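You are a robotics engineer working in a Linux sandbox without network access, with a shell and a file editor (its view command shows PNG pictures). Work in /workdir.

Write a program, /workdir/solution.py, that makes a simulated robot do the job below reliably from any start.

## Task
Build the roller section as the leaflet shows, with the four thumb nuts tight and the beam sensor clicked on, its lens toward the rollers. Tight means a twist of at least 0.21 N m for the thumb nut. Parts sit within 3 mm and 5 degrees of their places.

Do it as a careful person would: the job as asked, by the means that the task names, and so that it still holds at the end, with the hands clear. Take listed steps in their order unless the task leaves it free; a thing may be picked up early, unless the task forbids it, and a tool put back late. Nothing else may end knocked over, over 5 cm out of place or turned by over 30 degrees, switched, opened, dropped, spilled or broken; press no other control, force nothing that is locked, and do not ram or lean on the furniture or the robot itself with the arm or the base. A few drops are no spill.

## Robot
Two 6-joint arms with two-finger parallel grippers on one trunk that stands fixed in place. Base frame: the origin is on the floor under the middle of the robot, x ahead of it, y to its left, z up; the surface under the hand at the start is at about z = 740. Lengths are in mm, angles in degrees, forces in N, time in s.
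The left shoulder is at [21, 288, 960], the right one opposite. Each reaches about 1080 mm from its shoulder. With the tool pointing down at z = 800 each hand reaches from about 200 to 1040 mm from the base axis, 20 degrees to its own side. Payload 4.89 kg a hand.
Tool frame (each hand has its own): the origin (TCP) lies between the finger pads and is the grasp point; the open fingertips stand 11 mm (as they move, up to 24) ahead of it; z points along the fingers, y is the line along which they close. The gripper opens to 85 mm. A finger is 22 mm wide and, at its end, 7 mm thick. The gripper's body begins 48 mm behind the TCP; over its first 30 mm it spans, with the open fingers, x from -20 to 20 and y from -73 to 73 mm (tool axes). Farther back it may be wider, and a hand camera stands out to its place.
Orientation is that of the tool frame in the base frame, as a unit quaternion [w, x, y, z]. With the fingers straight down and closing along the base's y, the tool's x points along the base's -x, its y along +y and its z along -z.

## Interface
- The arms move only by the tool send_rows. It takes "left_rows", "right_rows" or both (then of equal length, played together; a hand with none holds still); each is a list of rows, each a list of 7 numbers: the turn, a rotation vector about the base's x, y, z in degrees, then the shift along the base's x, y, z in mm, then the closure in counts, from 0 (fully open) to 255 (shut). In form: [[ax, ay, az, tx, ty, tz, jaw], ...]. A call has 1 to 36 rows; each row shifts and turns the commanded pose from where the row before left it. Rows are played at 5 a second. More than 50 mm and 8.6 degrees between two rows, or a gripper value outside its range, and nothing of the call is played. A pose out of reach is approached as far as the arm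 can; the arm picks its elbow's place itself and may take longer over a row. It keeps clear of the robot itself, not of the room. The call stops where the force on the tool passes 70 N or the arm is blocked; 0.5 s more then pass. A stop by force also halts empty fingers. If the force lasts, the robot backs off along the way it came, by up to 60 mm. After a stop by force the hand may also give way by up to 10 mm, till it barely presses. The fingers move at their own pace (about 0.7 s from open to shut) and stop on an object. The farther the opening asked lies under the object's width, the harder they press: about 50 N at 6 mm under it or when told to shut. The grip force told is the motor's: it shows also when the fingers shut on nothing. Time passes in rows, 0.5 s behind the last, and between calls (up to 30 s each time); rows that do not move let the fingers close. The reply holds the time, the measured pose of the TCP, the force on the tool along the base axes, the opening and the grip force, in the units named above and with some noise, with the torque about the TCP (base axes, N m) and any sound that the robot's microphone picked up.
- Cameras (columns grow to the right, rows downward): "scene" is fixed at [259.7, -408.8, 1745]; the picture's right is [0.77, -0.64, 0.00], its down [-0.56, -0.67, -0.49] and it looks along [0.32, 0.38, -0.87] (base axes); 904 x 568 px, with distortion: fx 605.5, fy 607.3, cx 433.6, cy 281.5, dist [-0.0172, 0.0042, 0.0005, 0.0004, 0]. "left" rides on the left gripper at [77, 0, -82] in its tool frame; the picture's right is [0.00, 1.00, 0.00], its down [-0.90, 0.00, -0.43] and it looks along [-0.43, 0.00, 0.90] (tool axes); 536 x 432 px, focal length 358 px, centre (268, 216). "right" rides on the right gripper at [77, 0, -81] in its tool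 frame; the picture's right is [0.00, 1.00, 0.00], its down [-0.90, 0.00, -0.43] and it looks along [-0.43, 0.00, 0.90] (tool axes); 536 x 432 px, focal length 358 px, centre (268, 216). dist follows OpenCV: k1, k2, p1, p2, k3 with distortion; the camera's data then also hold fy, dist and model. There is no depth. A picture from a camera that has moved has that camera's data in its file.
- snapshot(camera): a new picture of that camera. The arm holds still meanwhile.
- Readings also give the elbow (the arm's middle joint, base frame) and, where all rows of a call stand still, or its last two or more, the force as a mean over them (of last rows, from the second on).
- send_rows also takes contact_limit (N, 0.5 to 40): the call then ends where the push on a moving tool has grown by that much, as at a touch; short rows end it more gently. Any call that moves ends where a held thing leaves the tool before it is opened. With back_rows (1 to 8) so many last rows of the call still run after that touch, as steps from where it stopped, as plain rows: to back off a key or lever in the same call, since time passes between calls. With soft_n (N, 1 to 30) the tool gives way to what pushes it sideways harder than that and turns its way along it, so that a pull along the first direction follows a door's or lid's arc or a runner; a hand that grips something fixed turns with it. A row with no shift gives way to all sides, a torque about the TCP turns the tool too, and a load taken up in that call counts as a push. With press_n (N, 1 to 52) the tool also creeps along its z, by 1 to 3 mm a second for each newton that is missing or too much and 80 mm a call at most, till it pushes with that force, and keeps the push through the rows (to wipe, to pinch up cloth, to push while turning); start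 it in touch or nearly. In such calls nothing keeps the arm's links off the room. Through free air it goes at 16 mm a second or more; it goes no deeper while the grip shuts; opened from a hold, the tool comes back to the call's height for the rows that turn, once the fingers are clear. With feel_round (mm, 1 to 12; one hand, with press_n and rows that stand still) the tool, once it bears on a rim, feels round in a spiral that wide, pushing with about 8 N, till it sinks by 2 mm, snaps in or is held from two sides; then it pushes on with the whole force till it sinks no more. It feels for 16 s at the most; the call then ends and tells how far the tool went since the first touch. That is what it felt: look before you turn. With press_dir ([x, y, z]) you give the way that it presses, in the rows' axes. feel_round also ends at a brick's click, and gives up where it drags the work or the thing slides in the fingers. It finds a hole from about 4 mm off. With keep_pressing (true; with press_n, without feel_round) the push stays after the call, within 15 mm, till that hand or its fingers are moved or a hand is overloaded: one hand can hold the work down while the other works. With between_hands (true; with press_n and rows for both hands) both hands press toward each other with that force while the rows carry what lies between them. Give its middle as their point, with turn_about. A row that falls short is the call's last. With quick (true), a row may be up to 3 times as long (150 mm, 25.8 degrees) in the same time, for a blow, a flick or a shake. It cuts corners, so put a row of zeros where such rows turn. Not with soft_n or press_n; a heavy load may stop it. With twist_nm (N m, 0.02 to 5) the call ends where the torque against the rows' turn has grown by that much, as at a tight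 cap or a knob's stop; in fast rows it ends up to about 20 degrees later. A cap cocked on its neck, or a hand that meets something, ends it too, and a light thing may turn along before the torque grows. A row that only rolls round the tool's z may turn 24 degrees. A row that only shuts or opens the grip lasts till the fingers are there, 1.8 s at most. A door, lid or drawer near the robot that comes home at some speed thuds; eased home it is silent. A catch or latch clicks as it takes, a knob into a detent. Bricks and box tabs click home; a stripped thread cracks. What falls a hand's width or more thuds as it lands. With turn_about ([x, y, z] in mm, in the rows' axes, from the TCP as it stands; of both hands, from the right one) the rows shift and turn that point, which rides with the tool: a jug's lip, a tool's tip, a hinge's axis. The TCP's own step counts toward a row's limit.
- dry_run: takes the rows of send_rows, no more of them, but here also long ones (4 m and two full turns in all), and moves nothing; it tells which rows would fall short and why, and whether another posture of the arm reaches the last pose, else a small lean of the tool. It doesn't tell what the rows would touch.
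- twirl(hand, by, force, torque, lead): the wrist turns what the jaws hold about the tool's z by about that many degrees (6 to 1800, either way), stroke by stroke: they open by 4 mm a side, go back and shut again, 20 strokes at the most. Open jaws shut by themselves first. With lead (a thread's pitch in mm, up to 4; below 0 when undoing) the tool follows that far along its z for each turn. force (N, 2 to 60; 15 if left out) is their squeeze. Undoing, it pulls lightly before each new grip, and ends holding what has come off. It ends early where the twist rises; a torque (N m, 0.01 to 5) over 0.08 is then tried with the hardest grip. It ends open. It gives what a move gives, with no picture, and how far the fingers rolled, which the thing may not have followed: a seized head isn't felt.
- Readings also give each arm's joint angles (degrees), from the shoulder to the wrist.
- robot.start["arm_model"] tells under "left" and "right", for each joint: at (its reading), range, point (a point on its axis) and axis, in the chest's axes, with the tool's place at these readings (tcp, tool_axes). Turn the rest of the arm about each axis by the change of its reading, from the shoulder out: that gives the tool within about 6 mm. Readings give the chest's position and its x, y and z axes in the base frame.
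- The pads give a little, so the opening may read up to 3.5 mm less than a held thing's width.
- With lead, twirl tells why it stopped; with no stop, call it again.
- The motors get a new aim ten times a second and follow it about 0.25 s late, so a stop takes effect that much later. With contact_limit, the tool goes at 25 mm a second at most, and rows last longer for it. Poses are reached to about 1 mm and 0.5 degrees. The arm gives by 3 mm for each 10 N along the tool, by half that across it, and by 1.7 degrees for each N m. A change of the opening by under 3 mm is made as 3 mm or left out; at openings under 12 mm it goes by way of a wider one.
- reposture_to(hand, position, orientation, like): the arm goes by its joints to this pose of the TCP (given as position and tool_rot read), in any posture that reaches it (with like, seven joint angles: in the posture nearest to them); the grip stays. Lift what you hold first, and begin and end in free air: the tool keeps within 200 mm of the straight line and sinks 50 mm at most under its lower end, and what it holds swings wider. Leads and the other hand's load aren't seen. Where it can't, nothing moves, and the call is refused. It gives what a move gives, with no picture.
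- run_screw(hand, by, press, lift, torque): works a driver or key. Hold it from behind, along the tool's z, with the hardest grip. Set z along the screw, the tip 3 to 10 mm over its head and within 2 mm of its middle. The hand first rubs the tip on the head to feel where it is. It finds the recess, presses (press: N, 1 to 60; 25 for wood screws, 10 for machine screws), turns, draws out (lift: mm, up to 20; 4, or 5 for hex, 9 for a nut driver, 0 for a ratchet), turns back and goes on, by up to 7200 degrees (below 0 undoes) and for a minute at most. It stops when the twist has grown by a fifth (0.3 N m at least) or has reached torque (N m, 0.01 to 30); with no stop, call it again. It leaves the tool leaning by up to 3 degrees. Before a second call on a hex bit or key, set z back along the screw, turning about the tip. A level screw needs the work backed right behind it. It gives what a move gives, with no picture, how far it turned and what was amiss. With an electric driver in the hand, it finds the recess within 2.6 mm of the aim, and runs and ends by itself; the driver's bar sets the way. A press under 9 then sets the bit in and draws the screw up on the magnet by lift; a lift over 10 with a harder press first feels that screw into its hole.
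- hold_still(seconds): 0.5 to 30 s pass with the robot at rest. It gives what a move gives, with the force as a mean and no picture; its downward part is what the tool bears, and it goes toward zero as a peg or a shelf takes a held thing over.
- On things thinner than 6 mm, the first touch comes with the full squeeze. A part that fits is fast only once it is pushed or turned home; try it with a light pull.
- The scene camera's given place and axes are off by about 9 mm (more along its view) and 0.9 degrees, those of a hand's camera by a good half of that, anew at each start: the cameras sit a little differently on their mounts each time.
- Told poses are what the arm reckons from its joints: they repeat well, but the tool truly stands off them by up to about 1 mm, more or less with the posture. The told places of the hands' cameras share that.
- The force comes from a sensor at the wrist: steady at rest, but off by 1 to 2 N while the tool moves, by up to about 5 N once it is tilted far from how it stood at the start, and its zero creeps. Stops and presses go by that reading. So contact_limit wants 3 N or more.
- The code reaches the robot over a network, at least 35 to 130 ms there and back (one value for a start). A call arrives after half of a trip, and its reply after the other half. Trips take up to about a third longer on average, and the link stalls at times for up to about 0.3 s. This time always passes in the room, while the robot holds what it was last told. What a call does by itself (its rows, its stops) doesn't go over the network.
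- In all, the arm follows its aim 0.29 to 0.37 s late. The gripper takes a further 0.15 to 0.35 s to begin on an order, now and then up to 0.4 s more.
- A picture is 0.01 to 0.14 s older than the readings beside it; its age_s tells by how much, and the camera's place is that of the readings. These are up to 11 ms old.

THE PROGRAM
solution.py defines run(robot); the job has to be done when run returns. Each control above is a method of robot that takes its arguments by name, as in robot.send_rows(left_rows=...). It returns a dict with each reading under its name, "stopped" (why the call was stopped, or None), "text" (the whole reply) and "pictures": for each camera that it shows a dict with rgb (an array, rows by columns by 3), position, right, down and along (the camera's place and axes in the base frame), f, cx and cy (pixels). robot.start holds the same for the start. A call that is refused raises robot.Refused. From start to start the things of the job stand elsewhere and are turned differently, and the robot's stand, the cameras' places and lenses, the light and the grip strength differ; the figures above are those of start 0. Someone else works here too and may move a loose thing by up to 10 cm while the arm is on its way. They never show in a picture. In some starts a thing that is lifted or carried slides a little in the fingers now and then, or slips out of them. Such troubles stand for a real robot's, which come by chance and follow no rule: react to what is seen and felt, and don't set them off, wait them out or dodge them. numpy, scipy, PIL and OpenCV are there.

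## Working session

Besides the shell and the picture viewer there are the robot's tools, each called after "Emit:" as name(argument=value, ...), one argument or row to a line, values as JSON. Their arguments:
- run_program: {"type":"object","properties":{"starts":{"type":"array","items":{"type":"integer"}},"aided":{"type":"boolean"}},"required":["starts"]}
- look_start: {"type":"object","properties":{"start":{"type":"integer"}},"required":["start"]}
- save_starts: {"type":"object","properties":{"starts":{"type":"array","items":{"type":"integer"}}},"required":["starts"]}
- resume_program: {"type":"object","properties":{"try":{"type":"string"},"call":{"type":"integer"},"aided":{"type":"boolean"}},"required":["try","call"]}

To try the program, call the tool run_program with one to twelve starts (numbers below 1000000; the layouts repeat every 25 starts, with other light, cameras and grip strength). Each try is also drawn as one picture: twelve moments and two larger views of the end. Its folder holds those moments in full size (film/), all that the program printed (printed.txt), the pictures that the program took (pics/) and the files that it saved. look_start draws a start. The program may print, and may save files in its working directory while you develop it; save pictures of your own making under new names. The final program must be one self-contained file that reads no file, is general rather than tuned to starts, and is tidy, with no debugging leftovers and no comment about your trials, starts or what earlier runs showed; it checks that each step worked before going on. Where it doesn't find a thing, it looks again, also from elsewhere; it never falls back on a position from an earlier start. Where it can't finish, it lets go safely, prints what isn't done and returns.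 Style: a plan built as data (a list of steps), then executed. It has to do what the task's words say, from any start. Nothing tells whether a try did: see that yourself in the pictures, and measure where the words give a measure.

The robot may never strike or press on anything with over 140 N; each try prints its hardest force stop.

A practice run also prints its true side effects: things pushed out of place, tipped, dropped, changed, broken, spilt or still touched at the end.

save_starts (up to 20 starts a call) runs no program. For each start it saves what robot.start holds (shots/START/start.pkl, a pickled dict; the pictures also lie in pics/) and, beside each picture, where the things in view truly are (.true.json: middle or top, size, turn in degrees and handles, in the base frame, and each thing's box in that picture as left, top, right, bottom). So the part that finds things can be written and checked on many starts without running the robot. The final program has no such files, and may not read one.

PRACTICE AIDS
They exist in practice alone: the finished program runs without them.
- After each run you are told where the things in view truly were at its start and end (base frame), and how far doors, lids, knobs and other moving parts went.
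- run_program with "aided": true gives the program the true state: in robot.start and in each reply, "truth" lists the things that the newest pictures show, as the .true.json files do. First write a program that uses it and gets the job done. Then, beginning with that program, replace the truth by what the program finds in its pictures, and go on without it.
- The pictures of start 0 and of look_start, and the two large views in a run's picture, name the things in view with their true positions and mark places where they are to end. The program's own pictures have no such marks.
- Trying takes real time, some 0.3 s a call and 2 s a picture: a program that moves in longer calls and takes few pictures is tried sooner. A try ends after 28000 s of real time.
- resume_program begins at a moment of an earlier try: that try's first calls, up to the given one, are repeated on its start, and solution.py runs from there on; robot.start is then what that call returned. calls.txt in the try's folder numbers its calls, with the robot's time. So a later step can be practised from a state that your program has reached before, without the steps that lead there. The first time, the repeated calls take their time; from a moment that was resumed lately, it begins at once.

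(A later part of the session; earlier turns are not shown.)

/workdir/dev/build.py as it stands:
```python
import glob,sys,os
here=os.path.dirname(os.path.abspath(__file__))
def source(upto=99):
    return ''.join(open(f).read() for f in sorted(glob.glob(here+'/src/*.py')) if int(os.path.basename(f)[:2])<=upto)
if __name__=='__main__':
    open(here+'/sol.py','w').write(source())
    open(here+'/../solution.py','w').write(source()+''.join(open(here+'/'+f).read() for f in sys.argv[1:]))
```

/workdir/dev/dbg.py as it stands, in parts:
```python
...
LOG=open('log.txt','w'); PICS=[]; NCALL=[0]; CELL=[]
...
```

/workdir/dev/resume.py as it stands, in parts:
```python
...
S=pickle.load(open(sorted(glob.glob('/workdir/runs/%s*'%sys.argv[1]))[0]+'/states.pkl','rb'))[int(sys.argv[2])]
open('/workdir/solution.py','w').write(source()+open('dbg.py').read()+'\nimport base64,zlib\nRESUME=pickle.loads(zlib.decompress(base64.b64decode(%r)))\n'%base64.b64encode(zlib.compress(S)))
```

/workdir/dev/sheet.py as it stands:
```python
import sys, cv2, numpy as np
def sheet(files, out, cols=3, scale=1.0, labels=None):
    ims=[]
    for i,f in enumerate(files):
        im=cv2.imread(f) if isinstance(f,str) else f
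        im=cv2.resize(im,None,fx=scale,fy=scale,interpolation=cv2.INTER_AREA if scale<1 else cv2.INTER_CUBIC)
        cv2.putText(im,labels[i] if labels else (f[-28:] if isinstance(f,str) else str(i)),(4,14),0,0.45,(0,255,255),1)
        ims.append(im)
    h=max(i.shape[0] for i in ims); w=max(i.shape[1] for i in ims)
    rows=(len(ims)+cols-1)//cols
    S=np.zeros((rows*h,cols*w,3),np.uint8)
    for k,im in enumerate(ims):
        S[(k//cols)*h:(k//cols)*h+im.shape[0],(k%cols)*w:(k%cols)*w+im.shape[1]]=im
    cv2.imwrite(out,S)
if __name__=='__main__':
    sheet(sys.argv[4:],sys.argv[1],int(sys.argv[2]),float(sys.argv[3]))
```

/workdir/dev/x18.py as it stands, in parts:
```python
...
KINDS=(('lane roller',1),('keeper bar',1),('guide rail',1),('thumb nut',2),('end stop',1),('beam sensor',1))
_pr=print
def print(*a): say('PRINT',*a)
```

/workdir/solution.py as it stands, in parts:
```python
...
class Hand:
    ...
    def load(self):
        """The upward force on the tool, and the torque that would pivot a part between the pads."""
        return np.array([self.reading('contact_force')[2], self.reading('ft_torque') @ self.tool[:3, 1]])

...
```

```bash
cd /workdir/dev; python3 - <<'E'
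s=open('x18.py').read()
s=s[:s.index('_pr=print')]
s+='''_pr=print
def print(*a,**k): _pr(*a,**k) if k else _pr('PRINT',*a,file=LOG,flush=True)
'''
open('x18.py','w').write(s)
E
cat > smoke.py <<'E'
"""runs the built solution against a dumb robot for some calls, to catch slips in the debug layers"""
import pickle,os,runpy,copy,numpy as np
os.makedirs('/tmp/smoke',exist_ok=True); os.chdir('/tmp/smoke')
class Enough(BaseException): pass
class Robot:
    class Refused(Exception): pass
    start=pickle.load(open('/workdir/shots/0/start.pkl','rb')); n=0
    def reply(self,**k):
        self.n+=1
        if self.n>12: raise Enough
        r=dict(self.start); r['stopped']=None; r['text']='x'; return r
    send_rows=snapshot=reply
try: runpy.run_path('/workdir/solution.py')['run'](Robot())
except Enough: print('smoke ok')
E
python3 build.py dbg.py x18.py; python3 smoke.py; tail -2 /tmp/smoke/log.txt | cut -c1-150
```

```text
smoke ok
  #12 l 11 [  0.    0.    0.  -93.2 340.5  44.6]  -> [543.2, 139.5, 1055.4] t 0.0 F [0.0, 0.0, 0.0] T [0.0, 0.0, 0.0] w 85.3 x
END real 0 cpu 1 Thu Dec 31 09:29:55 2026 MB 88
```

Emit:
run_program(
  starts=[18,0,1,2,6,9,14,15],
  aided=true,
)

```text
start 18: the program ran to its end; ended at 2139 s after 959 calls; force stops 0; side effects: none; picture: runs/032_start18/film.png
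truly, at the start (base frame, mm): roller frame middle [830.0, -27.0, 787.0], turned -90.0 degrees; lane roller middle [689.0, 179.0, 752.0], turned -86.0 degrees; lane roller middle [853.0, 295.0, 764.0], turned -90.0 degrees; lane roller middle [909.0, 295.0, 764.0], turned -90.0 degrees; lane roller middle [692.0, 441.0, 752.0], turned -14.0 degrees; lane roller middle [776.0, -332.0, 764.0], turned -89.0 degrees; brake roller middle [832.0, -331.0, 764.0], turned -89.0 degrees; lane roller middle [960.0, -89.0, 752.0], turned -86.0 degrees; lane roller middle [691.0, -384.0, 756.0], turned 69.0 degrees; keeper bar middle [571.0, 128.0, 744.0], turned 93.0 degrees; guide rail middle [640.0, 217.0, 754.0], turned -91.0 degrees; keeper bar middle [672.0, -222.0, 744.0], turned -89.0 degrees; guide rail middle [620.0, -205.0, 754.0], turned -90.0 degrees; end stop middle [1006.0, -367.0, 768.0], turned -169.0 degrees; thumb nut middle [586.0, 347.0, 748.0], turned -33.0 degrees; thumb nut middle [817.0, 425.0, 748.0], turned -175.0 degrees
truly, at the end (base frame, mm): roller frame middle [828.0, -27.0, 787.0], turned -90.0 degrees; lane roller middle [829.0, -131.0, 776.0], turned 180.0 degrees; lane roller middle [829.0, 78.0, 776.0], turned 180.0 degrees; lane roller middle [828.0, 120.0, 776.0], turned 180.0 degrees; lane roller middle [829.0, 37.0, 776.0], turned 0.0 degrees; lane roller middle [828.0, -6.0, 776.0], turned 0.0 degrees; brake roller middle [828.0, -90.0, 776.0], turned 0.0 degrees; lane roller middle [829.0, -174.0, 776.0], turned 180.0 degrees; lane roller middle [829.0, -48.0, 776.0], turned 180.0 degrees; keeper bar middle [744.0, -27.0, 790.0], turned 90.0 degrees; guide rail middle [744.0, -27.0, 808.0], turned -90.0 degrees; keeper bar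 middle [913.0, -27.0, 790.0], turned -90.0 degrees; guide rail middle [913.0, -28.0, 808.0], turned -90.0 degrees; end stop middle [826.0, -201.0, 784.0], turned 90.0 degrees; thumb nut middle [744.0, -153.0, 830.0], turned 88.0 degrees; thumb nut middle [913.0, 99.0, 836.0], turned 112.0 degrees

start 0: the program ran to its end; ended at 2458 s after 1048 calls; force stops 0; side effects: none; picture: runs/032_start0/film.png
truly, at the start (base frame, mm): roller frame middle [794.0, 9.0, 787.0], turned -87.0 degrees; lane roller middle [789.0, 322.0, 764.0], turned -95.0 degrees; lane roller middle [845.0, 317.0, 764.0], turned -95.0 degrees; lane roller middle [945.0, 363.0, 755.0], turned 53.0 degrees; lane roller middle [557.0, 217.0, 752.0], turned 92.0 degrees; lane roller middle [772.0, -299.0, 764.0], turned -89.0 degrees; brake roller middle [892.0, -289.0, 757.0], turned 3.0 degrees; lane roller middle [745.0, -436.0, 752.0], turned 5.0 degrees; lane roller middle [716.0, -300.0, 764.0], turned -89.0 degrees; keeper bar middle [648.0, 180.0, 744.0], turned -84.0 degrees; guide rail middle [510.0, 299.0, 754.0], turned -90.0 degrees; keeper bar middle [629.0, -179.0, 744.0], turned 96.0 degrees; guide rail middle [574.0, -138.0, 754.0], turned -92.0 degrees; end stop middle [967.0, -123.0, 768.0], turned -11.0 degrees; thumb nut middle [570.0, 439.0, 748.0], turned -86.0 degrees; thumb nut middle [531.0, -243.0, 748.0], turned 178.0 degrees
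truly, at the end (base frame, mm): roller frame middle [794.0, 9.0, 787.0], turned -87.0 degrees; lane roller middle [680.0, 550.0, 752.0], turned -135.0 degrees; lane roller middle [790.0, 113.0, 776.0], turned 3.0 degrees; lane roller middle [791.0, 71.0, 776.0], turned 3.0 degrees; lane roller middle [801.0, -138.0, 776.0], turned 3.0 degrees; lane roller middle [793.0, 30.0, 776.0], turned -177.0 degrees; brake roller middle [797.0, -54.0, 776.0], turned 3.0 degrees; lane roller middle [799.0, -96.0, 776.0], turned 3.0 degrees; lane roller middle [796.0, -12.0, 776.0], turned 3.0 degrees; keeper bar middle [879.0, 13.0, 790.0], turned -87.0 degrees; guide rail middle [710.0, 6.0, 808.0], turned 93.0 degrees; keeper bar middle [709.0, 5.0, 790.0], turned 93.0 degrees; guide rail middle [878.0, 13.0, 808.0], turned -87.0 degrees; end stop middle [801.0, -165.0, 784.0], turned -87.0 degrees; thumb nut middle [872.0, 139.0, 830.0], turned -133.0 degrees; thumb nut middle [704.0, 131.0, 836.0], turned -65.0 degrees

start 1: the program ran to its end; ended at 2305 s after 1012 calls; force stops 0; side effects: none; picture: runs/032_start1/film.png
truly, at the start (base frame, mm): roller frame middle [712.0, -35.0, 787.0], turned -87.0 degrees; lane roller middle [709.0, 311.0, 764.0], turned -93.0 degrees; lane roller middle [765.0, 307.0, 764.0], turned -93.0 degrees; lane roller middle [895.0, 340.0, 752.0], turned 101.0 degrees; lane roller middle [653.0, 314.0, 764.0], turned -93.0 degrees; lane roller middle [697.0, -345.0, 764.0], turned -90.0 degrees; brake roller middle [753.0, -345.0, 764.0], turned -90.0 degrees; lane roller middle [910.0, -332.0, 752.0], turned -55.0 degrees; lane roller middle [632.0, -501.0, 752.0], turned -27.0 degrees; keeper bar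 middle [572.0, 184.0, 744.0], turned -89.0 degrees; guide rail middle [527.0, 135.0, 754.0], turned -92.0 degrees; keeper bar middle [570.0, -159.0, 744.0], turned -92.0 degrees; guide rail middle [486.0, -136.0, 754.0], turned -91.0 degrees; end stop middle [929.0, -58.0, 768.0], turned -178.0 degrees; thumb nut middle [563.0, 414.0, 748.0], turned 84.0 degrees; thumb nut middle [496.0, 350.0, 748.0], turned -125.0 degrees
truly, at the end (base frame, mm): roller frame middle [712.0, -35.0, 787.0], turned -87.0 degrees; lane roller middle [707.0, 70.0, 776.0], turned -177.0 degrees; lane roller middle [705.0, 112.0, 776.0], turned -177.0 degrees; lane roller middle [718.0, -182.0, 776.0], turned -177.0 degrees; lane roller middle [708.0, 29.0, 776.0], turned -177.0 degrees; lane roller middle [710.0, -14.0, 776.0], turned 3.0 degrees; brake roller middle [715.0, -98.0, 776.0], turned 3.0 degrees; lane roller middle [713.0, -55.0, 776.0], turned 3.0 degrees; lane roller middle [717.0, -139.0, 776.0], turned 3.0 degrees; keeper bar middle [628.0, -39.0, 790.0], turned -87.0 degrees; guide rail middle [796.0, -31.0, 808.0], turned -87.0 degrees; keeper bar middle [796.0, -31.0, 790.0], turned 93.0 degrees; guide rail middle [627.0, -39.0, 808.0], turned -88.0 degrees; end stop middle [719.0, -209.0, 784.0], turned -87.0 degrees; thumb nut middle [790.0, 95.0, 836.0], turned 70.0 degrees; thumb nut middle [633.0, -165.0, 830.0], turned 92.0 degrees

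start 2: the program ran to its end; ended at 4209 s after 1800 calls; force stops 0; side effects: none; picture: runs/032_start2/film.png
truly, at the start (base frame, mm): roller frame middle [765.0, 85.0, 787.0], turned -90.0 degrees; lane roller middle [917.0, 432.0, 752.0], turned 100.0 degrees; lane roller middle [711.0, 531.0, 752.0], turned 170.0 degrees; lane roller middle [855.0, 395.0, 764.0], turned -88.0 degrees; lane roller middle [639.0, 104.0, 759.0], turned -87.0 degrees; lane roller middle [811.0, -224.0, 764.0], turned -94.0 degrees; brake roller middle [867.0, -228.0, 764.0], turned -94.0 degrees; lane roller middle [1011.0, -230.0, 752.0], turned -116.0 degrees; lane roller middle [755.0, -220.0, 764.0], turned -94.0 degrees; keeper bar middle [628.0, 282.0, 744.0], turned -89.0 degrees; guide rail middle [560.0, 270.0, 754.0], turned 100.0 degrees; keeper bar middle [623.0, -175.0, 744.0], turned -91.0 degrees; guide rail middle [535.0, -67.0, 754.0], turned 81.0 degrees; end stop middle [976.0, 77.0, 768.0], turned 175.0 degrees; thumb nut middle [557.0, 558.0, 748.0], turned 17.0 degrees; thumb nut middle [574.0, 471.0, 748.0], turned -63.0 degrees
truly, at the end (base frame, mm): roller frame middle [765.0, 85.0, 787.0], turned -90.0 degrees; lane roller middle [766.0, 232.0, 776.0], turned 0.0 degrees; lane roller middle [766.0, 148.0, 776.0], turned -1.0 degrees; lane roller middle [765.0, 191.0, 776.0], turned 180.0 degrees; lane roller middle [765.0, 106.0, 776.0], turned 0.0 degrees; lane roller middle [764.0, -20.0, 776.0], turned 180.0 degrees; brake roller middle [765.0, 22.0, 776.0], turned 180.0 degrees; lane roller middle [765.0, -62.0, 776.0], turned 180.0 degrees; lane roller middle [765.0, 64.0, 776.0], turned 0.0 degrees; keeper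 bar middle [850.0, 84.0, 790.0], turned -90.0 degrees; guide rail middle [850.0, 84.0, 808.0], turned 90.0 degrees; keeper bar middle [681.0, 86.0, 790.0], turned -90.0 degrees; guide rail middle [680.0, 85.0, 808.0], turned 90.0 degrees; end stop middle [619.0, -165.0, 749.0], turned -90.0 degrees; thumb nut middle [681.0, 212.0, 836.0], turned -23.0 degrees; thumb nut middle [850.0, 211.0, 836.0], turned -68.0 degrees

start 6: the program ran to its end; ended at 2688 s after 1130 calls; force stops 0; side effects: none; picture: runs/032_start6/film.png
truly, at the start (base frame, mm): roller frame middle [791.0, 38.0, 787.0], turned -84.0 degrees; lane roller middle [747.0, 345.0, 764.0], turned -90.0 degrees; lane roller middle [803.0, 345.0, 764.0], turned -90.0 degrees; lane roller middle [918.0, 377.0, 752.0], turned 80.0 degrees; lane roller middle [707.0, 487.0, 752.0], turned -179.0 degrees; lane roller middle [624.0, -425.0, 752.0], turned -11.0 degrees; brake roller middle [747.0, -296.0, 764.0], turned 90.0 degrees; lane roller middle [859.0, -295.0, 764.0], turned -90.0 degrees; lane roller middle [644.0, -266.0, 760.0], turned 83.0 degrees; keeper bar middle [531.0, 87.0, 744.0], turned -88.0 degrees; guide rail middle [590.0, 219.0, 754.0], turned -94.0 degrees; keeper bar middle [639.0, -218.0, 744.0], turned -89.0 degrees; guide rail middle [569.0, -168.0, 754.0], turned -91.0 degrees; end stop middle [962.0, 34.0, 768.0], turned 3.0 degrees; thumb nut middle [602.0, 429.0, 748.0], turned -141.0 degrees; thumb nut middle [626.0, 544.0, 748.0], turned 74.0 degrees
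truly, at the end (base frame, mm): roller frame middle [791.0, 38.0, 787.0], turned -84.0 degrees; lane roller middle [780.0, 143.0, 776.0], turned -174.0 degrees; lane roller middle [775.0, 184.0, 776.0], turned -174.0 degrees; lane roller middle [784.0, 101.0, 776.0], turned 6.0 degrees; lane roller middle [789.0, 60.0, 776.0], turned -174.0 degrees; lane roller middle [806.0, -108.0, 776.0], turned 6.0 degrees; brake roller middle [797.0, -25.0, 776.0], turned -174.0 degrees; lane roller middle [802.0, -66.0, 776.0], turned 6.0 degrees; keeper bar middle [875.0, 47.0, 790.0], turned -84.0 degrees; guide rail middle [874.0, 47.0, 808.0], turned -84.0 degrees; keeper bar middle [707.0, 30.0, 790.0], turned -84.0 degrees; guide rail middle [707.0, 29.0, 808.0], turned -84.0 degrees; end stop middle [935.0, 38.0, 749.0], turned 1.0 degrees; thumb nut middle [693.0, 155.0, 836.0], turned -152.0 degrees; thumb nut middle [861.0, 172.0, 830.0], turned 50.0 degrees; beam sensor middle [856.0, 223.0, 806.0], turned -84.0 degrees

start 9: the program ran to its end; ended at 2554 s after 1119 calls; force stops 0; side effects: none; picture: runs/032_start9/film.png
truly, at the start (base frame, mm): roller frame middle [765.0, 34.0, 787.0], turned -91.0 degrees; lane roller middle [960.0, 343.0, 752.0], turned -68.0 degrees; lane roller middle [803.0, 345.0, 764.0], turned -90.0 degrees; lane roller middle [708.0, 350.0, 757.0], turned 119.0 degrees; lane roller middle [762.0, 481.0, 752.0], turned -167.0 degrees; lane roller middle [747.0, -295.0, 764.0], turned -90.0 degrees; brake roller middle [803.0, -295.0, 764.0], turned -90.0 degrees; lane roller middle [859.0, -295.0, 764.0], turned -90.0 degrees; lane roller middle [691.0, -295.0, 764.0], turned -90.0 degrees;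 keeper bar middle [630.0, 230.0, 744.0], turned -90.0 degrees; guide rail middle [547.0, 198.0, 754.0], turned -86.0 degrees; keeper bar middle [620.0, -145.0, 744.0], turned -92.0 degrees; guide rail middle [549.0, -160.0, 754.0], turned -84.0 degrees; end stop middle [961.0, -207.0, 768.0], turned -17.0 degrees; thumb nut middle [596.0, 491.0, 748.0], turned 148.0 degrees; thumb nut middle [542.0, 439.0, 748.0], turned 31.0 degrees
truly, at the end (base frame, mm): roller frame middle [757.0, -2.0, 787.0], turned -95.0 degrees; lane roller middle [763.0, 61.0, 776.0], turned -5.0 degrees; lane roller middle [771.0, 145.0, 776.0], turned 175.0 degrees; lane roller middle [767.0, 103.0, 776.0], turned 175.0 degrees; lane roller middle [744.0, -148.0, 776.0], turned -5.0 degrees; lane roller middle [759.0, 19.0, 776.0], turned -5.0 degrees; brake roller middle [751.0, -64.0, 776.0], turned -5.0 degrees; lane roller middle [748.0, -107.0, 776.0], turned -5.0 degrees; lane roller middle [755.0, -23.0, 776.0], turned -5.0 degrees; keeper bar middle [842.0, -9.0, 790.0], turned -95.0 degrees; guide rail middle [673.0, 5.0, 808.0], turned -95.0 degrees; keeper bar middle [673.0, 5.0, 790.0], turned 85.0 degrees; guide rail middle [841.0, -10.0, 808.0], turned -95.0 degrees; end stop middle [740.0, -175.0, 784.0], turned 85.0 degrees; thumb nut middle [661.0, -120.0, 836.0], turned -74.0 degrees; thumb nut middle [852.0, 116.0, 830.0], turned -100.0 degrees

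start 14: the program ran to its end; ended at 2356 s after 1109 calls; force stops 0; side effects: none; picture: runs/032_start14/film.png
truly, at the start (base frame, mm): roller frame middle [780.0, 22.0, 787.0], turned -94.0 degrees; lane roller middle [733.0, 344.0, 764.0], turned -89.0 degrees; lane roller middle [789.0, 345.0, 764.0], turned -89.0 degrees; lane roller middle [845.0, 346.0, 764.0], turned -89.0 degrees; lane roller middle [927.0, 398.0, 752.0], turned 109.0 degrees; lane roller middle [738.0, -289.0, 764.0], turned -88.0 degrees; brake roller middle [794.0, -287.0, 764.0], turned -88.0 degrees; lane roller middle [709.0, -427.0, 752.0], turned -3.0 degrees; lane roller middle [587.0, -165.0, 752.0], turned -89.0 degrees; keeper bar middle [607.0, 240.0, 744.0], turned -89.0 degrees; guide rail middle [570.0, 205.0, 754.0], turned -90.0 degrees; keeper bar middle [624.0, -159.0, 744.0], turned -86.0 degrees; guide rail middle [564.0, -155.0, 754.0], turned -89.0 degrees; end stop middle [941.0, -199.0, 768.0], turned -12.0 degrees; thumb nut middle [523.0, 279.0, 748.0], turned 33.0 degrees; thumb nut middle [672.0, 519.0, 748.0], turned -117.0 degrees
truly, at the end (base frame, mm): roller frame middle [769.0, -18.0, 787.0], turned -99.0 degrees; lane roller middle [779.0, 44.0, 776.0], turned 171.0 degrees; lane roller middle [786.0, 85.0, 776.0], turned 171.0 degrees; lane roller middle [791.0, 127.0, 776.0], turned 171.0 degrees; lane roller middle [766.0, -39.0, 776.0], turned 171.0 degrees; lane roller middle [772.0, 3.0, 776.0], turned 171.0 degrees; brake roller middle [760.0, -81.0, 776.0], turned 171.0 degrees; lane roller middle [754.0, -122.0, 776.0], turned -9.0 degrees; lane roller middle [747.0, -163.0, 776.0], turned 171.0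 degrees; keeper bar middle [686.0, -5.0, 790.0], turned -99.0 degrees; guide rail middle [685.0, -5.0, 808.0], turned 81.0 degrees; keeper bar middle [853.0, -31.0, 790.0], turned -99.0 degrees; guide rail middle [854.0, -31.0, 808.0], turned 81.0 degrees; end stop middle [742.0, -190.0, 784.0], turned 81.0 degrees; thumb nut middle [872.0, 93.0, 836.0], turned 14.0 degrees; thumb nut middle [667.0, -130.0, 830.0], turned -146.0 degrees

start 15: the program ran to its end; ended at 3481 s after 1451 calls; force stops 0; side effects: none; picture: runs/032_start15/film.png
truly, at the start (base frame, mm): roller frame middle [840.0, 31.0, 787.0], turned -96.0 degrees; lane roller middle [776.0, 371.0, 764.0], turned -90.0 degrees; lane roller middle [1010.0, 110.0, 752.0], turned -95.0 degrees; lane roller middle [994.0, 354.0, 752.0], turned -55.0 degrees; lane roller middle [720.0, 371.0, 764.0], turned -90.0 degrees; lane roller middle [731.0, -270.0, 759.0], turned 16.0 degrees; brake roller middle [983.0, -311.0, 752.0], turned -111.0 degrees; lane roller middle [909.0, -295.0, 764.0], turned -90.0 degrees; lane roller middle [650.0, -99.0, 753.0], turned -81.0 degrees; keeper bar middle [660.0, 214.0, 744.0], turned -91.0 degrees; guide rail middle [612.0, 242.0, 754.0], turned -90.0 degrees; keeper bar middle [690.0, -176.0, 744.0], turned -91.0 degrees; guide rail middle [598.0, -145.0, 754.0], turned -89.0 degrees; end stop middle [975.0, -85.0, 768.0], turned 0.0 degrees; thumb nut middle [567.0, 202.0, 748.0], turned -158.0 degrees; thumb nut middle [676.0, 494.0, 748.0], turned 19.0 degrees
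truly, at the end (base frame, mm): roller frame middle [848.0, 70.0, 787.0], turned -97.0 degrees; lane roller middle [867.0, 215.0, 776.0], turned 173.0 degrees; lane roller middle [831.0, -77.0, 776.0], turned 173.0 degrees; lane roller middle [835.0, -34.0, 776.0], turned -7.0 degrees; lane roller middle [861.0, 174.0, 776.0], turned 173.0 degrees; lane roller middle [852.0, 90.0, 776.0], turned -7.0 degrees; brake roller middle [840.0, 7.0, 776.0], turned -7.0 degrees; lane roller middle [885.0, 116.0, 800.0], turned -72.0 degrees; lane roller middle [856.0, 133.0, 776.0], turned -7.0 degrees; keeper bar middle [765.0, 79.0, 790.0], turned -97.0 degrees; guide rail middle [764.0, 80.0, 808.0], turned -97.0 degrees; keeper bar middle [933.0, 59.0, 790.0], turned -97.0 degrees; guide rail middle [932.0, 58.0, 808.0], turned -97.0 degrees; end stop middle [825.0, -103.0, 784.0], turned 83.0 degrees; thumb nut middle [948.0, 184.0, 830.0], turned -99.0 degrees; thumb nut middle [749.0, -45.0, 836.0], turned -120.0 degrees
```

```bash
cd /workdir/dev; for s in 18 0 1 2 6 9 14 15; do echo "== $s"; ./lg 032_start$s/ 2>/dev/null | head -0; grep -E '^(RESULT|PRINT|END|Traceback)' ../runs/032_start$s/log.txt | grep -v 'forced drop' | sed 's/PRINT //; s/RESULT/  R/' | cut -c1-120 | uniq -c | sed 's/^ *1 //'; done
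```

```text
== 18
  R lane roller in slot 1 True 243s
lane roller in slot 8: the fingers do not get onto the lane roller
lane roller in slot 8: no grasp brings a lane roller to its place
lane roller in slot 8: the fingers do not get round the lane roller
lane roller in slot 8: the lane roller sits askew in the fingers
  R near keeper bar True 121s
  R far guide rail True 135s
  R near left thumb nut True 125s
  R near right thumb nut True 128s
  R end stop True 185s
  R beam sensor True 138s
The roller section is built.
END real 3143 cpu 505 Thu Dec 31 09:30:55 2026 MB 287
== 0
      4 lane roller in slot 1: the keeper bar is not where it was
  R lane roller in slot 1 False 550s
  R far keeper bar True 175s
  R far guide rail True 124s
  R far left thumb nut True 121s
far right thumb nut: the fingers do not get round the thumb nut
  R near right thumb nut True 118s
  R end stop True 109s
beam sensor: the fingers do not get round the beam sensor
  R beam sensor True 361s
The roller section is built.
END real 3341 cpu 454 Thu Dec 31 09:30:27 2026 MB 295
== 1
  R lane roller in slot 4 True 140s
  R far keeper bar True 156s
  R far guide rail True 127s
  R far right thumb nut True 121s
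near left thumb nut: the fingers do not get round the thumb nut
near right thumb nut: the thumb nut does not go into its place
near right thumb nut: the right hand was stopped on its way: stopped in row 4 (right hand): the held thing left the tool
  R near right thumb nut True 558s
  R end stop True 185s
  R beam sensor True 188s
The roller section is built.
END real 3238 cpu 371 Thu Dec 31 09:30:28 2026 MB 287
== 2
  R lane roller in slot 2 True 165s
far keeper bar: the keeper bar is not between the fingers
  R near keeper bar True 216s
near guide rail: the guide rail is not where it was
  R near guide rail True 179s
  R far right thumb nut True 311s
      2 near right thumb nut: no loose thumb nut is to be seen
  R near right thumb nut True 877s
      4 end stop: the part sticks on its way back
  R end stop False 862s
      3 beam sensor: the part sticks on its way back
  R beam sensor True 869s
The roller section is built.
END real 5782 cpu 1300 Thu Dec 31 09:30:55 2026 MB 328
== 6
  R lane roller in slot 3 True 128s
  R far keeper bar True 251s
near keeper bar: the keeper bar is not between the fingers
  R far guide rail True 148s
  R far left thumb nut True 120s
far right thumb nut: the right hand was stopped on its way: stopped in row 8 (right hand): the held thing left the tool;
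far right thumb nut: the thumb nut is lost from sight
near left thumb nut: the thumb nut is not where it was
  R near right thumb nut True 133s
      4 end stop: the fingers do not get onto the end stop
  R end stop False 415s
  R beam sensor True 210s
The roller section is built.
END real 3677 cpu 633 Thu Dec 31 09:30:55 2026 MB 298
== 9
lane roller in slot 3: the lane roller is not between the fingers
lane roller in slot 4: the right hand was stopped on its way: stopped in row 8 (right hand): the held thing left the too
  R lane roller in slot 8 True 124s
far keeper bar: the keeper bar is not where it was
  R far keeper bar True 326s
  R far guide rail True 144s
near guide rail: the left hand was stopped on its way: stopped in row 11 (left hand): the held thing left the tool; the 
far left thumb nut: the fingers do not get round the thumb nut
far left thumb nut: the left hand was stopped on its way: stopped in row 7 (left hand): the held thing left the tool; th
  R far left thumb nut True 301s
  R near left thumb nut True 122s
near right thumb nut: the thumb nut is not where it was
  R end stop True 189s
  R beam sensor True 224s
The roller section is built.
END real 3462 cpu 508 Thu Dec 31 09:30:54 2026 MB 290
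== 14
  R lane roller in slot 4 True 217s
lane roller in slot 8: the lane roller is not where it was
  R near keeper bar True 158s
  R far guide rail True 119s
  R near left thumb nut True 129s
  R near right thumb nut True 194s
  R end stop True 190s
      4 beam sensor: no loose beam sensor is to be seen
  R beam sensor False 538s
The roller section is built.
END real 3233 cpu 480 Thu Dec 31 09:30:27 2026 MB 281
== 15
lane roller in slot 3: the lane roller sits askew in the fingers
  R lane roller in slot 8 True 156s
brake roller in slot 6: the brake roller is not between the fingers
brake roller in slot 6: the brake roller sits askew in the fingers
  R far keeper bar True 146s
  R far guide rail True 235s
far left thumb nut: the left hand was stopped on its way: stopped in row 6 (left hand): the held thing left the tool; th
  R far left thumb nut True 218s
  R far right thumb nut True 312s
near right thumb nut: the thumb nut is not where it was
near right thumb nut: the thumb nut does not go into its place
  R end stop True 296s
beam sensor: the fingers do not get round the beam sensor
beam sensor: the right hand was stopped on its way: stopped in row 6 (right hand): the held thing left the tool; the com
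      2 beam sensor: the fingers do not get onto the beam sensor
  R beam sensor False 350s
The roller section is built.
END real 5094 cpu 629 Thu Dec 31 09:30:28 2026 MB 297
```

```bash
cd /workdir/dev; ./lg 032_start15 | awk '/slot 3/{p=1} /far keeper/{p=0} p' | grep -vE '^ (settle|wiggle|frame|lower)' | cut -c1-150
```

```text
STEP #67 lane roller in slot 3
MOVE #67 t159 lane roller [ 651. -100.  753.] -> [846.  93. 776.] seat left 30/0 roll-0 cost6 pk0.9 o41 pl2.9 o32
 sight lane  [-0.13  0.61 -0.73  0.    0.45  0.22] 0.55
 inhand [-69.31  -0.45   1.24  -0.     0.94   0.42] 1.18 False
 SET DOWN
 inhand [-66.06  -0.47   0.12  -0.     1.67   0.24] 1.11 False
! carry the lane roller sits askew in the fingers
PRINT lane roller in slot 3: the lane roller sits askew in the fingers
 anywhere lane roller 10 | [647. 557. 752.] [-0.  0.  1.] 0.49 | [1092.  -28.  756.] [-0. -0.  1.] 0.20 22s
 anywhere lane roller 14 | [647. 557. 753.] [-0.  0.  1.] 0.59 | [841. 142. 802.] [-0. -0.  1.] 0.22 12s
 orient 14 [  0. 180.   0.] 0.39
FOUND #115 short [] frame [840.11  30.55 739.71] -95.54 low []
STEP #115 lane roller in slot 3
MOVE #115 t266 lane roller [647. 557. 752.] -> [846.  93. 776.] seat left 20/0 roll0 cost5 pk0.1 o41 pl2.9 o32
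 sight lane  [ 0.07  0.17  0.21 -0.    0.16  0.09] 0.55
 inhand [ 0.15 -0.23  0.75 -0.   -0.21 -0.12] 1.39 True
 lies 1 True 0.74
STEP #130 lane roller in slot 4
MOVE #130 t307 lane roller [ 731. -271.  759.] -> [842.  51. 776.] seat right 20/0 roll0 cost5 pk0.1 o41 pl3.5 o32
 sight lane  [ 0.33  0.15 -0.4   0.   -0.18 -0.18] 0.56
 inhand [-0.88  0.13  1.79  0.    0.11  0.25] 1.47 True
 lies 1 True 0.77
STEP #146 lane roller in slot 5
MOVE #146 t339 lane roller [ 909. -295.  764.] -> [838.  10. 776.] seat right 20/0 roll0 cost5 pk0.4 o41 pl3.4 o32
 sight lane  [ 0.37 -0.49 -0.05 -0.   -0.16  0.07] 0.63
 inhand [-0.2   0.04 -0.18 -0.    0.25 -0.12] 1.43 True
 lies 1 True 0.81
STEP #161 lane roller in slot 7
MOVE #161 t368 lane roller [994. 354. 752.] -> [830. -74. 776.] seat left 19/12 roll-0 cost4 pk0.5 o41 pl0.8 o36
 sight lane  [-0.21  0.41 -0.06 -0.   -0.04  0.07] 0.41
 inhand [ 0.03 -0.21  1.03  0.   -0.78  0.07] 1.45 True
 lies 1 True 0.93
STEP #177 lane roller in slot 8
MOVE #177 t400 lane roller [1011.  110.  752.] -> [ 826. -116.  776.] seat left 40/12 roll16 cost16 pk7.5 o38 pl2.8 o29
 sight lane  [-0.39  0.63 -0.46  0.    0.07  0.1 ] 0.51
DROPPED lane roller row 12 of 22 at [842. -40. 884.]
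! carry forced drop
PRINT lane roller in slot 8: forced drop
 anywhere lane roller 10 | [869. -52. 782.] [-0.4 -0.1  0.9] 0.55 | [1101. -109.  753.] [ 0.1 -0.   1. ] 0.27 19s
 anywhere lane roller 14 | [870. -52. 782.] [-0.4  0.   0.9] 0.63 | [1101. -107.  753.] [0. 0. 1.] 0.27 21s
 orient 14 [  0. 180.  -0.] 0.69
FOUND #216 short [] frame [839.98  30.39 739.65] -95.55 low []
STEP #216 lane roller in slot 8
MOVE #216 t487 lane roller [870. -52. 782.] -> [ 826. -116.  776.] seat right 39/12 roll-3 cost8 pk2.3 o37 pl3.8 o32
 sight lane  [ 0.13  0.27 -0.15  0.    0.06  0.04] 0.62
 DRAW BACK
 inhand [-0.46  0.05 -0.07 -0.    0.23 -0.13] 1.55 True
 lies 1 True 0.89
RESULT lane roller in slot 8 True 156s
STEP #235 brake roller in slot 6
MOVE #235 t556 brake roller [ 984. -311.  752.] -> [834. -32. 776.] seat right 19/12 roll-0 cost7 pk0.8 o41 pl4.2 o29
 sight brake [-0.15  0.46  0.56  0.    0.32 -0.03] 0.66
! carry the brake roller is not between the fingers
PRINT brake roller in slot 6: the brake roller is not between the fingers
 anywhere brake roller 10 | [851.  -8. 781.] [-0.4 -0.1  0.9] 0.62 | [839. 173. 752.] [-0. -0.  1.] 0.50 7s
 anywhere brake roller 13 | [839. 172. 752.] [-0. -0.  1.] 0.51 | [851.  -9. 780.] [-0.5 -0.1  0.9] 0.49 7s
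 orient 13 [0. 0. 0.] 0.61
FOUND #274 short [] frame [834.    63.85 739.48] -92.74 low []
STEP #274 brake roller in slot 6
MOVE #274 t631 brake roller [851.  -8. 782.] -> [831.   1. 776.] seat right 50/0 roll-5 cost7 pk1.0 o42 pl4.3 o29
 sight brake [ 0.02  0.17 -0.71 -0.    0.25  0.01] 0.69
 DRAW BACK
 inhand [-5.29 -0.    4.12 -0.    3.58 -0.09] 0.77 False
 SET DOWN
 inhand [ -8.4    0.27 -13.42   0.02  14.08   0.26] 1.29 True
! carry the brake roller sits askew in the fingers
PRINT brake roller in slot 6: the brake roller sits askew in the fingers
 anywhere brake roller 10 | [ 801. -509.  753.] [ 0. -0.  1.] 0.65 4s
 anywhere brake roller 14 | [ 801. -509.  753.] [ 0. -0.  1.] 0.70 4s
 orient 14 [  0. 180.   0.] 0.54
FOUND #327 short [] frame [848.49  69.45 739.61] -97.1 low []
STEP #327 brake roller in slot 6
MOVE #327 t753 brake roller [ 801. -509.  753.] -> [841.   7. 776.] seat right 20/0 roll-0 cost7 pk0.1 o41 pl4.3 o29
 sight brake [-0.32  0.41  0.48  0.    0.31  0.03] 0.66
 inhand [ 0.33 -0.01 -0.14  0.    0.07 -0.06] 1.55 True
 lies 1 True 0.97
```

```bash
cd /workdir/dev; f=../runs/032_start15/log.txt; awk '/^MOVE #216/{p=1} /anywhere brake/{p=0} p' $f | cut -c1-215 | head -48 | sed 's/  */ /g'; cat lp.py
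```

```text
MOVE #216 t487 lane roller [870. -52. 782.] -> [ 826. -116. 776.] seat right 39/12 roll-3 cost8 pk2.3 o37 pl3.8 o32
 #217 r 12 [ -6.6 -9.4 55.8 20.4 18.2 -59.2] -> [899.4, -65.1, 882.2] t 512.8 F [0.2, -0.6, -0.6] T [0.07, 0.0, 0.03] w 37.2
 #218 snap 66 right
 sight lane [ 0.13 0.27 -0.15 0. 0.06 0.04] 0.62
 #219 r 2 [ -0.2 -0.1 0.1 0.1 -0.2 -39.6] -> [899.4, -64.9, 842.4] t 514.0 F [0.1, -0.8, -0.9] T [0.11, -0.02, 0.04] w 37.2
 settle 0.44 in 0
 #220 r 8 [ 0. 0. 0. 0. 0. -25.8] {'contact_limit': 6} -> [899.2, -65.0, 816.9] t 516.4 F [0.3, -1.0, -0.5] T [0.15, 0.03, 0.03] w 37.2
 lower 0.3 [ 0.4 -0.06]
 #221 r 1 [0. 0. 0. 0. 0. 0.] -> [899.1, -64.9, 816.9] t 517.9 F [0.1, -0.3, -0.2] T [0.16, 0.07, 0.06] w 24.8
 DRAW BACK
 #222 r 16 [ 0. 0. 0. 0. 0. 10.] -> [899.6, -64.8, 827.4] t 521.9 F [0.5, -1.1, -2.2] T [0.13, 0.01, 0.04] w 24.8
 wiggle 1.3 -10 [-2.2 -0.06]
 #223 r 16 [ 0. 0. 0. 0. 0. 10.] -> [899.1, -65.2, 837.4] t 525.9 F [0.3, -0.9, -2.3] T [0.12, -0.03, 0.04] w 24.8
 wiggle 1.3 -10 [-2.3 -0.02]
 #224 r 16 [ 0. 0. 0. 0. 0. 10.] -> [898.6, -65.0, 847.9] t 529.8 F [0.6, -0.5, -2.3] T [0.05, 0.0, 0.01] w 24.8
 wiggle 1.3 -10 [-2.3 -0.02]
 #225 r 16 [ 0. 0. 0. 0. 0. 10.] -> [898.4, -65.1, 858.2] t 533.8 F [0.2, -0.7, -2.3] T [0.07, -0.04, 0.03] w 24.8
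 wiggle 1.3 -10 [-2.3 0.01]
 #226 r 16 [ 0. 0. 0. 0. 0. 10.] -> [898.5, -65.6, 868.7] t 537.7 F [0.8, -0.4, -2.4] T [0.04, 0.03, 0.01] w 24.8
 wiggle 1.3 -10 [-2.4 -0.04]
 #227 r 32 [ 17.9 4.2 -166.5 -116.5 -49. -44.2] -> [781.7, -114.7, 824.7] t 544.9 F [0.3, -1.0, -2.1] T [0.16, 0.05, 0.05] w 24.8
 #228 r 4 [0. 0. 0. 0. 0. 0.] -> [781.7, -114.7, 824.8] t 546.5 F [0.4, -1.1, -2.0] T [0.17, 0.06, 0.06] w 24.8
 #229 snap 67 right
 inhand [-0.46 0.05 -0.07 -0. 0.23 -0.13] 1.55 True
 frame [-0.44 0.55 0.07 -0. -0.01 -0.02] 0.6873064041137695
 #230 r 5 [-0.2 0.1 -0.1 0.9 0.5 -0.7] -> [782.9, -114.3, 824.2] t 548.4 F [0.3, -1.0, -1.8] T [0.14, 0.06, 0.04] w 24.8
 settle 0.39 in 0
 #231 r 9 [ 0. 0. 0. 0. 0. -21.1] {'contact_limit': 8} -> [782.8, -114.3, 803.0] t 551.0 F [0.7, -1.5, -1.4] T [0.21, 0.12, 0.07] w 24.8
 lower -0.1 [0.4 0.07]
 #232 r 4 [ 0. 0. 0. 0. 0. -11.9] {'contact_limit': 8} -> [783.2, -114.2, 794.9] t 553.0 F [-0.9, -1.6, 1.3] T [0.2, 0.11, 0.09] w 24.8 stopped in row 4 (right hand): the force on the tool changed by 
 lower 0.8 [ 2.7 -0.01]
 #233 r 1 [0. 0. 0. 0. 0. 0.] -> [783.2, -114.2, 794.9] t 554.8 F [0.1, -1.5, -0.8] T [0.2, -0.03, 0.08] w 31.9
 #234 r 3 [ 0. 0. 0. 0. 0. 45.] -> [782.8, -114.3, 840.0] t 556.2 F [0.4, -1.3, -1.1] T [0.2, 0.0, 0.06] w 31.9
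 #235 snap 68 right
 lies 1 True 0.89
RESULT lane roller in slot 8 True 156s
STEP #235 brake roller in slot 6
MOVE #235 t556 brake roller [ 984. -311. 752.] -> [834. -32. 776.] seat right 19/12 roll-0 cost7 pk0.8 o41 pl4.2 o29
 #236 r 15 [ -7.5 -4.1 74.9 192.4 -219.6 -4.2] -> [974.6, -333.6, 836.1] t 560.7 F [0.2, -0.7, -0.1] T [0.09, 0.0, 0.02] w 40.9
 #237 snap 69 right
 sight brake [-0.15 0.46 0.56 0. 0.32 -0.03] 0.66
 #238 r 2 [ -0.3 -0.2 0.1 0.2 -0.2 -38.6] -> [975.3, -334.2, 797.3] t 562.0 F [0.0, -0.9, 0.1] T [0.1, -0.03, 0.03] w 40.9
 settle 0.75 in 0
 #239 r 8 [ 0. 0. 0. 0. 0. -25.8] {'contact_limit': 6} -> [975.0, -334.2, 771.6] t 564.3 F [0.2, -1.1, 0.1] T [0.14, -0.01, 0.03] w 40.9
 lower 0.1 [ 0. -0.03]
 #240 r 1 [0. 0. 0. 0. 0. 0.] -> [975.0, -334.2, 771.6] t 566.1 F [0.5, -0.7, 0.1] T [0.06, 0.05, 0.02] w 24.5
 #241 r 3 [ 0. 0. 0. 0. 0. 25.] -> [975.2, -334.4, 796.6] t 567.4 F [0.5, -0.8, -2.2] T [0.08, 0.05, 0.03] w 24.5
 #242 r 16 [ 0.4 -0.3 -75. -165. 304.9 27.8] -> [809.4, -33.2, 824.7] t 571.4 F [-3.6, -12.5, -0.8] T [-0.05, -0.05, -1.32] w 30.7
"""offline helpers for debug runs: load pics.pkl, rebuild views, overlay"""
import sys,pickle,types,glob
sys.path.insert(0,'/workdir/dev')
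from build import source
exec(source())
from sheet import sheet
np.set_printoptions(precision=2, suppress=True, linewidth=200)
def rundir(r): return r if '/' in r else sorted(glob.glob('/workdir/runs/%s*'%r))[0]
def load(r):
    P=pickle.load(open(rundir(r)+'/pics.pkl','rb'))
    for p in P: p['rgb']=cv2.imdecode(p['rgb'],1)
    return P
def mkview(p,mount=None):
    axes = Rotation.from_matrix(np.stack([p[k] for k in ('right', 'down', 'along')], 1)).as_matrix()
    h=types.SimpleNamespace(mount=p.get('mount',MOUNT) if mount is None else mount,name=p['name'])
    return View(p,pose(axes@MOUNT[:3,:3].T,p['tcp']),p['width'],h)
def bodies(p):
    B=[]
    for k,q,l in p.get('bodies',()): b=Body(k,q); b.loose=l; B.append(b)
    return B
def draw(v,bs,others=(),sc=2,gamma=.7,crop=None):
    im=((v.rgb[:,:,::-1]/255.)**gamma*255).astype(np.uint8)
    im=cv2.resize(im,None,fx=sc,fy=sc,interpolation=cv2.INTER_CUBIC)
    for b,col in zip(bs,itertools.cycle([(0,0,255),(0,255,0),(255,0,255),(0,255,255)])):
        e=Edges(v,b,[o for o in others if o is not b])
        for p in e.pixels: cv2.circle(im,tuple(((p+.5)*sc*16-8).astype(int)),14,col,-1,cv2.LINE_AA,4)
    if crop is not None:
        x,y,h=crop; im=cv2.copyMakeBorder(im,900,900,900,900,0)[int((y-h)*sc)+900:int((y-h)*sc)+900+int(2*h*sc),int((x-h)*sc)+900:int((x-h)*sc)+900+int(2*h*sc)]
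    return im
def show(ims,cols=2,labels=None): sheet(ims,'/workdir/view/a.png',cols,1,labels or ['']*99)
if __name__=='__main__':
    P=load(sys.argv[1]); I=eval(sys.argv[2]); sc=float(sys.argv[4]) if len(sys.argv)>4 else .7
    show([cv2.resize(((P[i]['rgb'][:,:,::-1]/255)**.75*255).astype(np.uint8),None,fx=sc,fy=sc,interpolation=cv2.INTER_AREA if sc<1 else cv2.INTER_CUBIC) for i in I],int(sys.argv[3]) if len(sys.argv)>3 else 3,[str(i) for i in I])
```

```bash
cd /workdir/dev; f=../runs/032_start15/log.txt; awk '/^MOVE #274/{p=1} /anywhere brake roller 10 . . 801/{p=0} p' $f | grep -v '^ wiggle' | cut -c1-150 | sed 's/  */ /g; s/ t [0-9.]* / /' | sed -n '6,24p'; grep -n 'snap' $f | awk '{print $2,$4}' | tr '\n' ' ' | cut -c560-1100
```

```text
 settle 0.49 in 0
 #278 r 8 [ 0. 0. 0. 0. 0. -26.2] {'contact_limit': 6} -> [878.0, -34.8, 819.0] F [0.8, -0.3, -1.4] T [0.0, 0.04, 0.0] w 41.5
 lower -0.1 [-0.2 0.02]
 #279 r 1 [0. 0. 0. 0. 0. 0.] -> [878.0, -34.8, 819.0] F [1.0, -0.8, -1.4] T [0.03, 0.03, 0.01] w 24.8
 DRAW BACK
 #280 r 16 [ 0. 0. 0. 0. 0. 10.] -> [877.8, -35.1, 828.6] F [-0.6, -0.8, -4.5] T [-0.13, -0.03, 0.12] w 24.8
 #281 r 16 [ 0. 0. 0. 0. 0. 10.] -> [877.6, -35.3, 839.5] F [0.8, -1.7, -4.8] T [-0.18, -0.11, 0.1] w 24.8
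 #282 r 16 [ 0. 0. 0. 0. 0. 10.] -> [876.9, -35.0, 850.0] F [0.1, -1.7, -4.5] T [-0.24, -0.12, 0.13] w 24.8
 #283 r 16 [ 0. 0. 0. 0. 0. 10.] -> [876.7, -35.1, 860.0] F [1.7, -1.7, -4.6] T [-0.19, -0.07, 0.03] w 24.8
 #284 r 16 [ 0. 0. 0. 0. 0. 10.] -> [876.7, -34.7, 870.9] F [0.1, -1.3, -4.5] T [-0.19, -0.04, 0.14] w 24.8
 #285 r 16 [ 0. 0. 0. 0. 0. 10.] -> [876.5, -34.9, 881.0] F [0.4, -1.7, -4.2] T [-0.16, -0.09, 0.1] w 24.8
 #286 r 28 [ 19.5 -3.6 -141.8 -95.7 38.3 -57.8] -> [779.6, 4.3, 824.7] F [-1.3, -0.4, -0.7] T [0.02, -0.06, 0.0] w 24.8
 #287 r 4 [0. 0. 0. 0. 0. 0.] -> [779.6, 4.3, 824.6] F [-1.1, -0.7, -0.6] T [0.06, -0.04, -0.01] w 24.8
 #288 snap 84 right
 inhand [-5.29 -0. 4.12 -0. 3.58 -0.09] 0.77 False
 SET DOWN
 #289 r 22 [ 0. -3.1 2.8 -25.1 -509.4 -31.1] -> [754.8, -505.8, 794.6] F [-2.4, -0.6, 1.6] T [0.03, -0.23, 0.0] w 24.8
 #290 r 4 [0. 0. 0. 0. 0. 0.] -> [754.8, -505.8, 794.5] F [-2.2, -0.6, 1.3] T [0.04, -0.19, -0.01] w 24.8
 #291 snap 85 right
 75 #262 76 #264 77 #266 78 #268 79 #270 80 #272 81 #274 82 #276 83 #288 84 #291 85 #300 86 #302 87 #304 88 #306 89 #308 90 #311 91 #313 92 #315 93 #317 94 #319 95 #321 96 #323 97 #325 98 #327 99 #329 100 #336 101 #343 102 #345 103 #356 104 #358 105 #360 106 #362 107 #364 108 #367 109 #369 110 #371 111 #373 112 #375 113 #377 114 #379 115 #381 116 #383 117 #385 118 #392 119 #402 120 #405 121 #412 122 #423 123 #426 124 #437 125 #439 126 #441 127 #443 128 #445 129 #448 130 #450 131 #452 132 #454 133 #456 134 #459 135 #461 136 #463 137 #46
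```

```bash
cd /workdir/dev; python3 lp.py 032_start15 "[80,83,84,99,101,102]" 3 0.8
```

```text
(no output)
```

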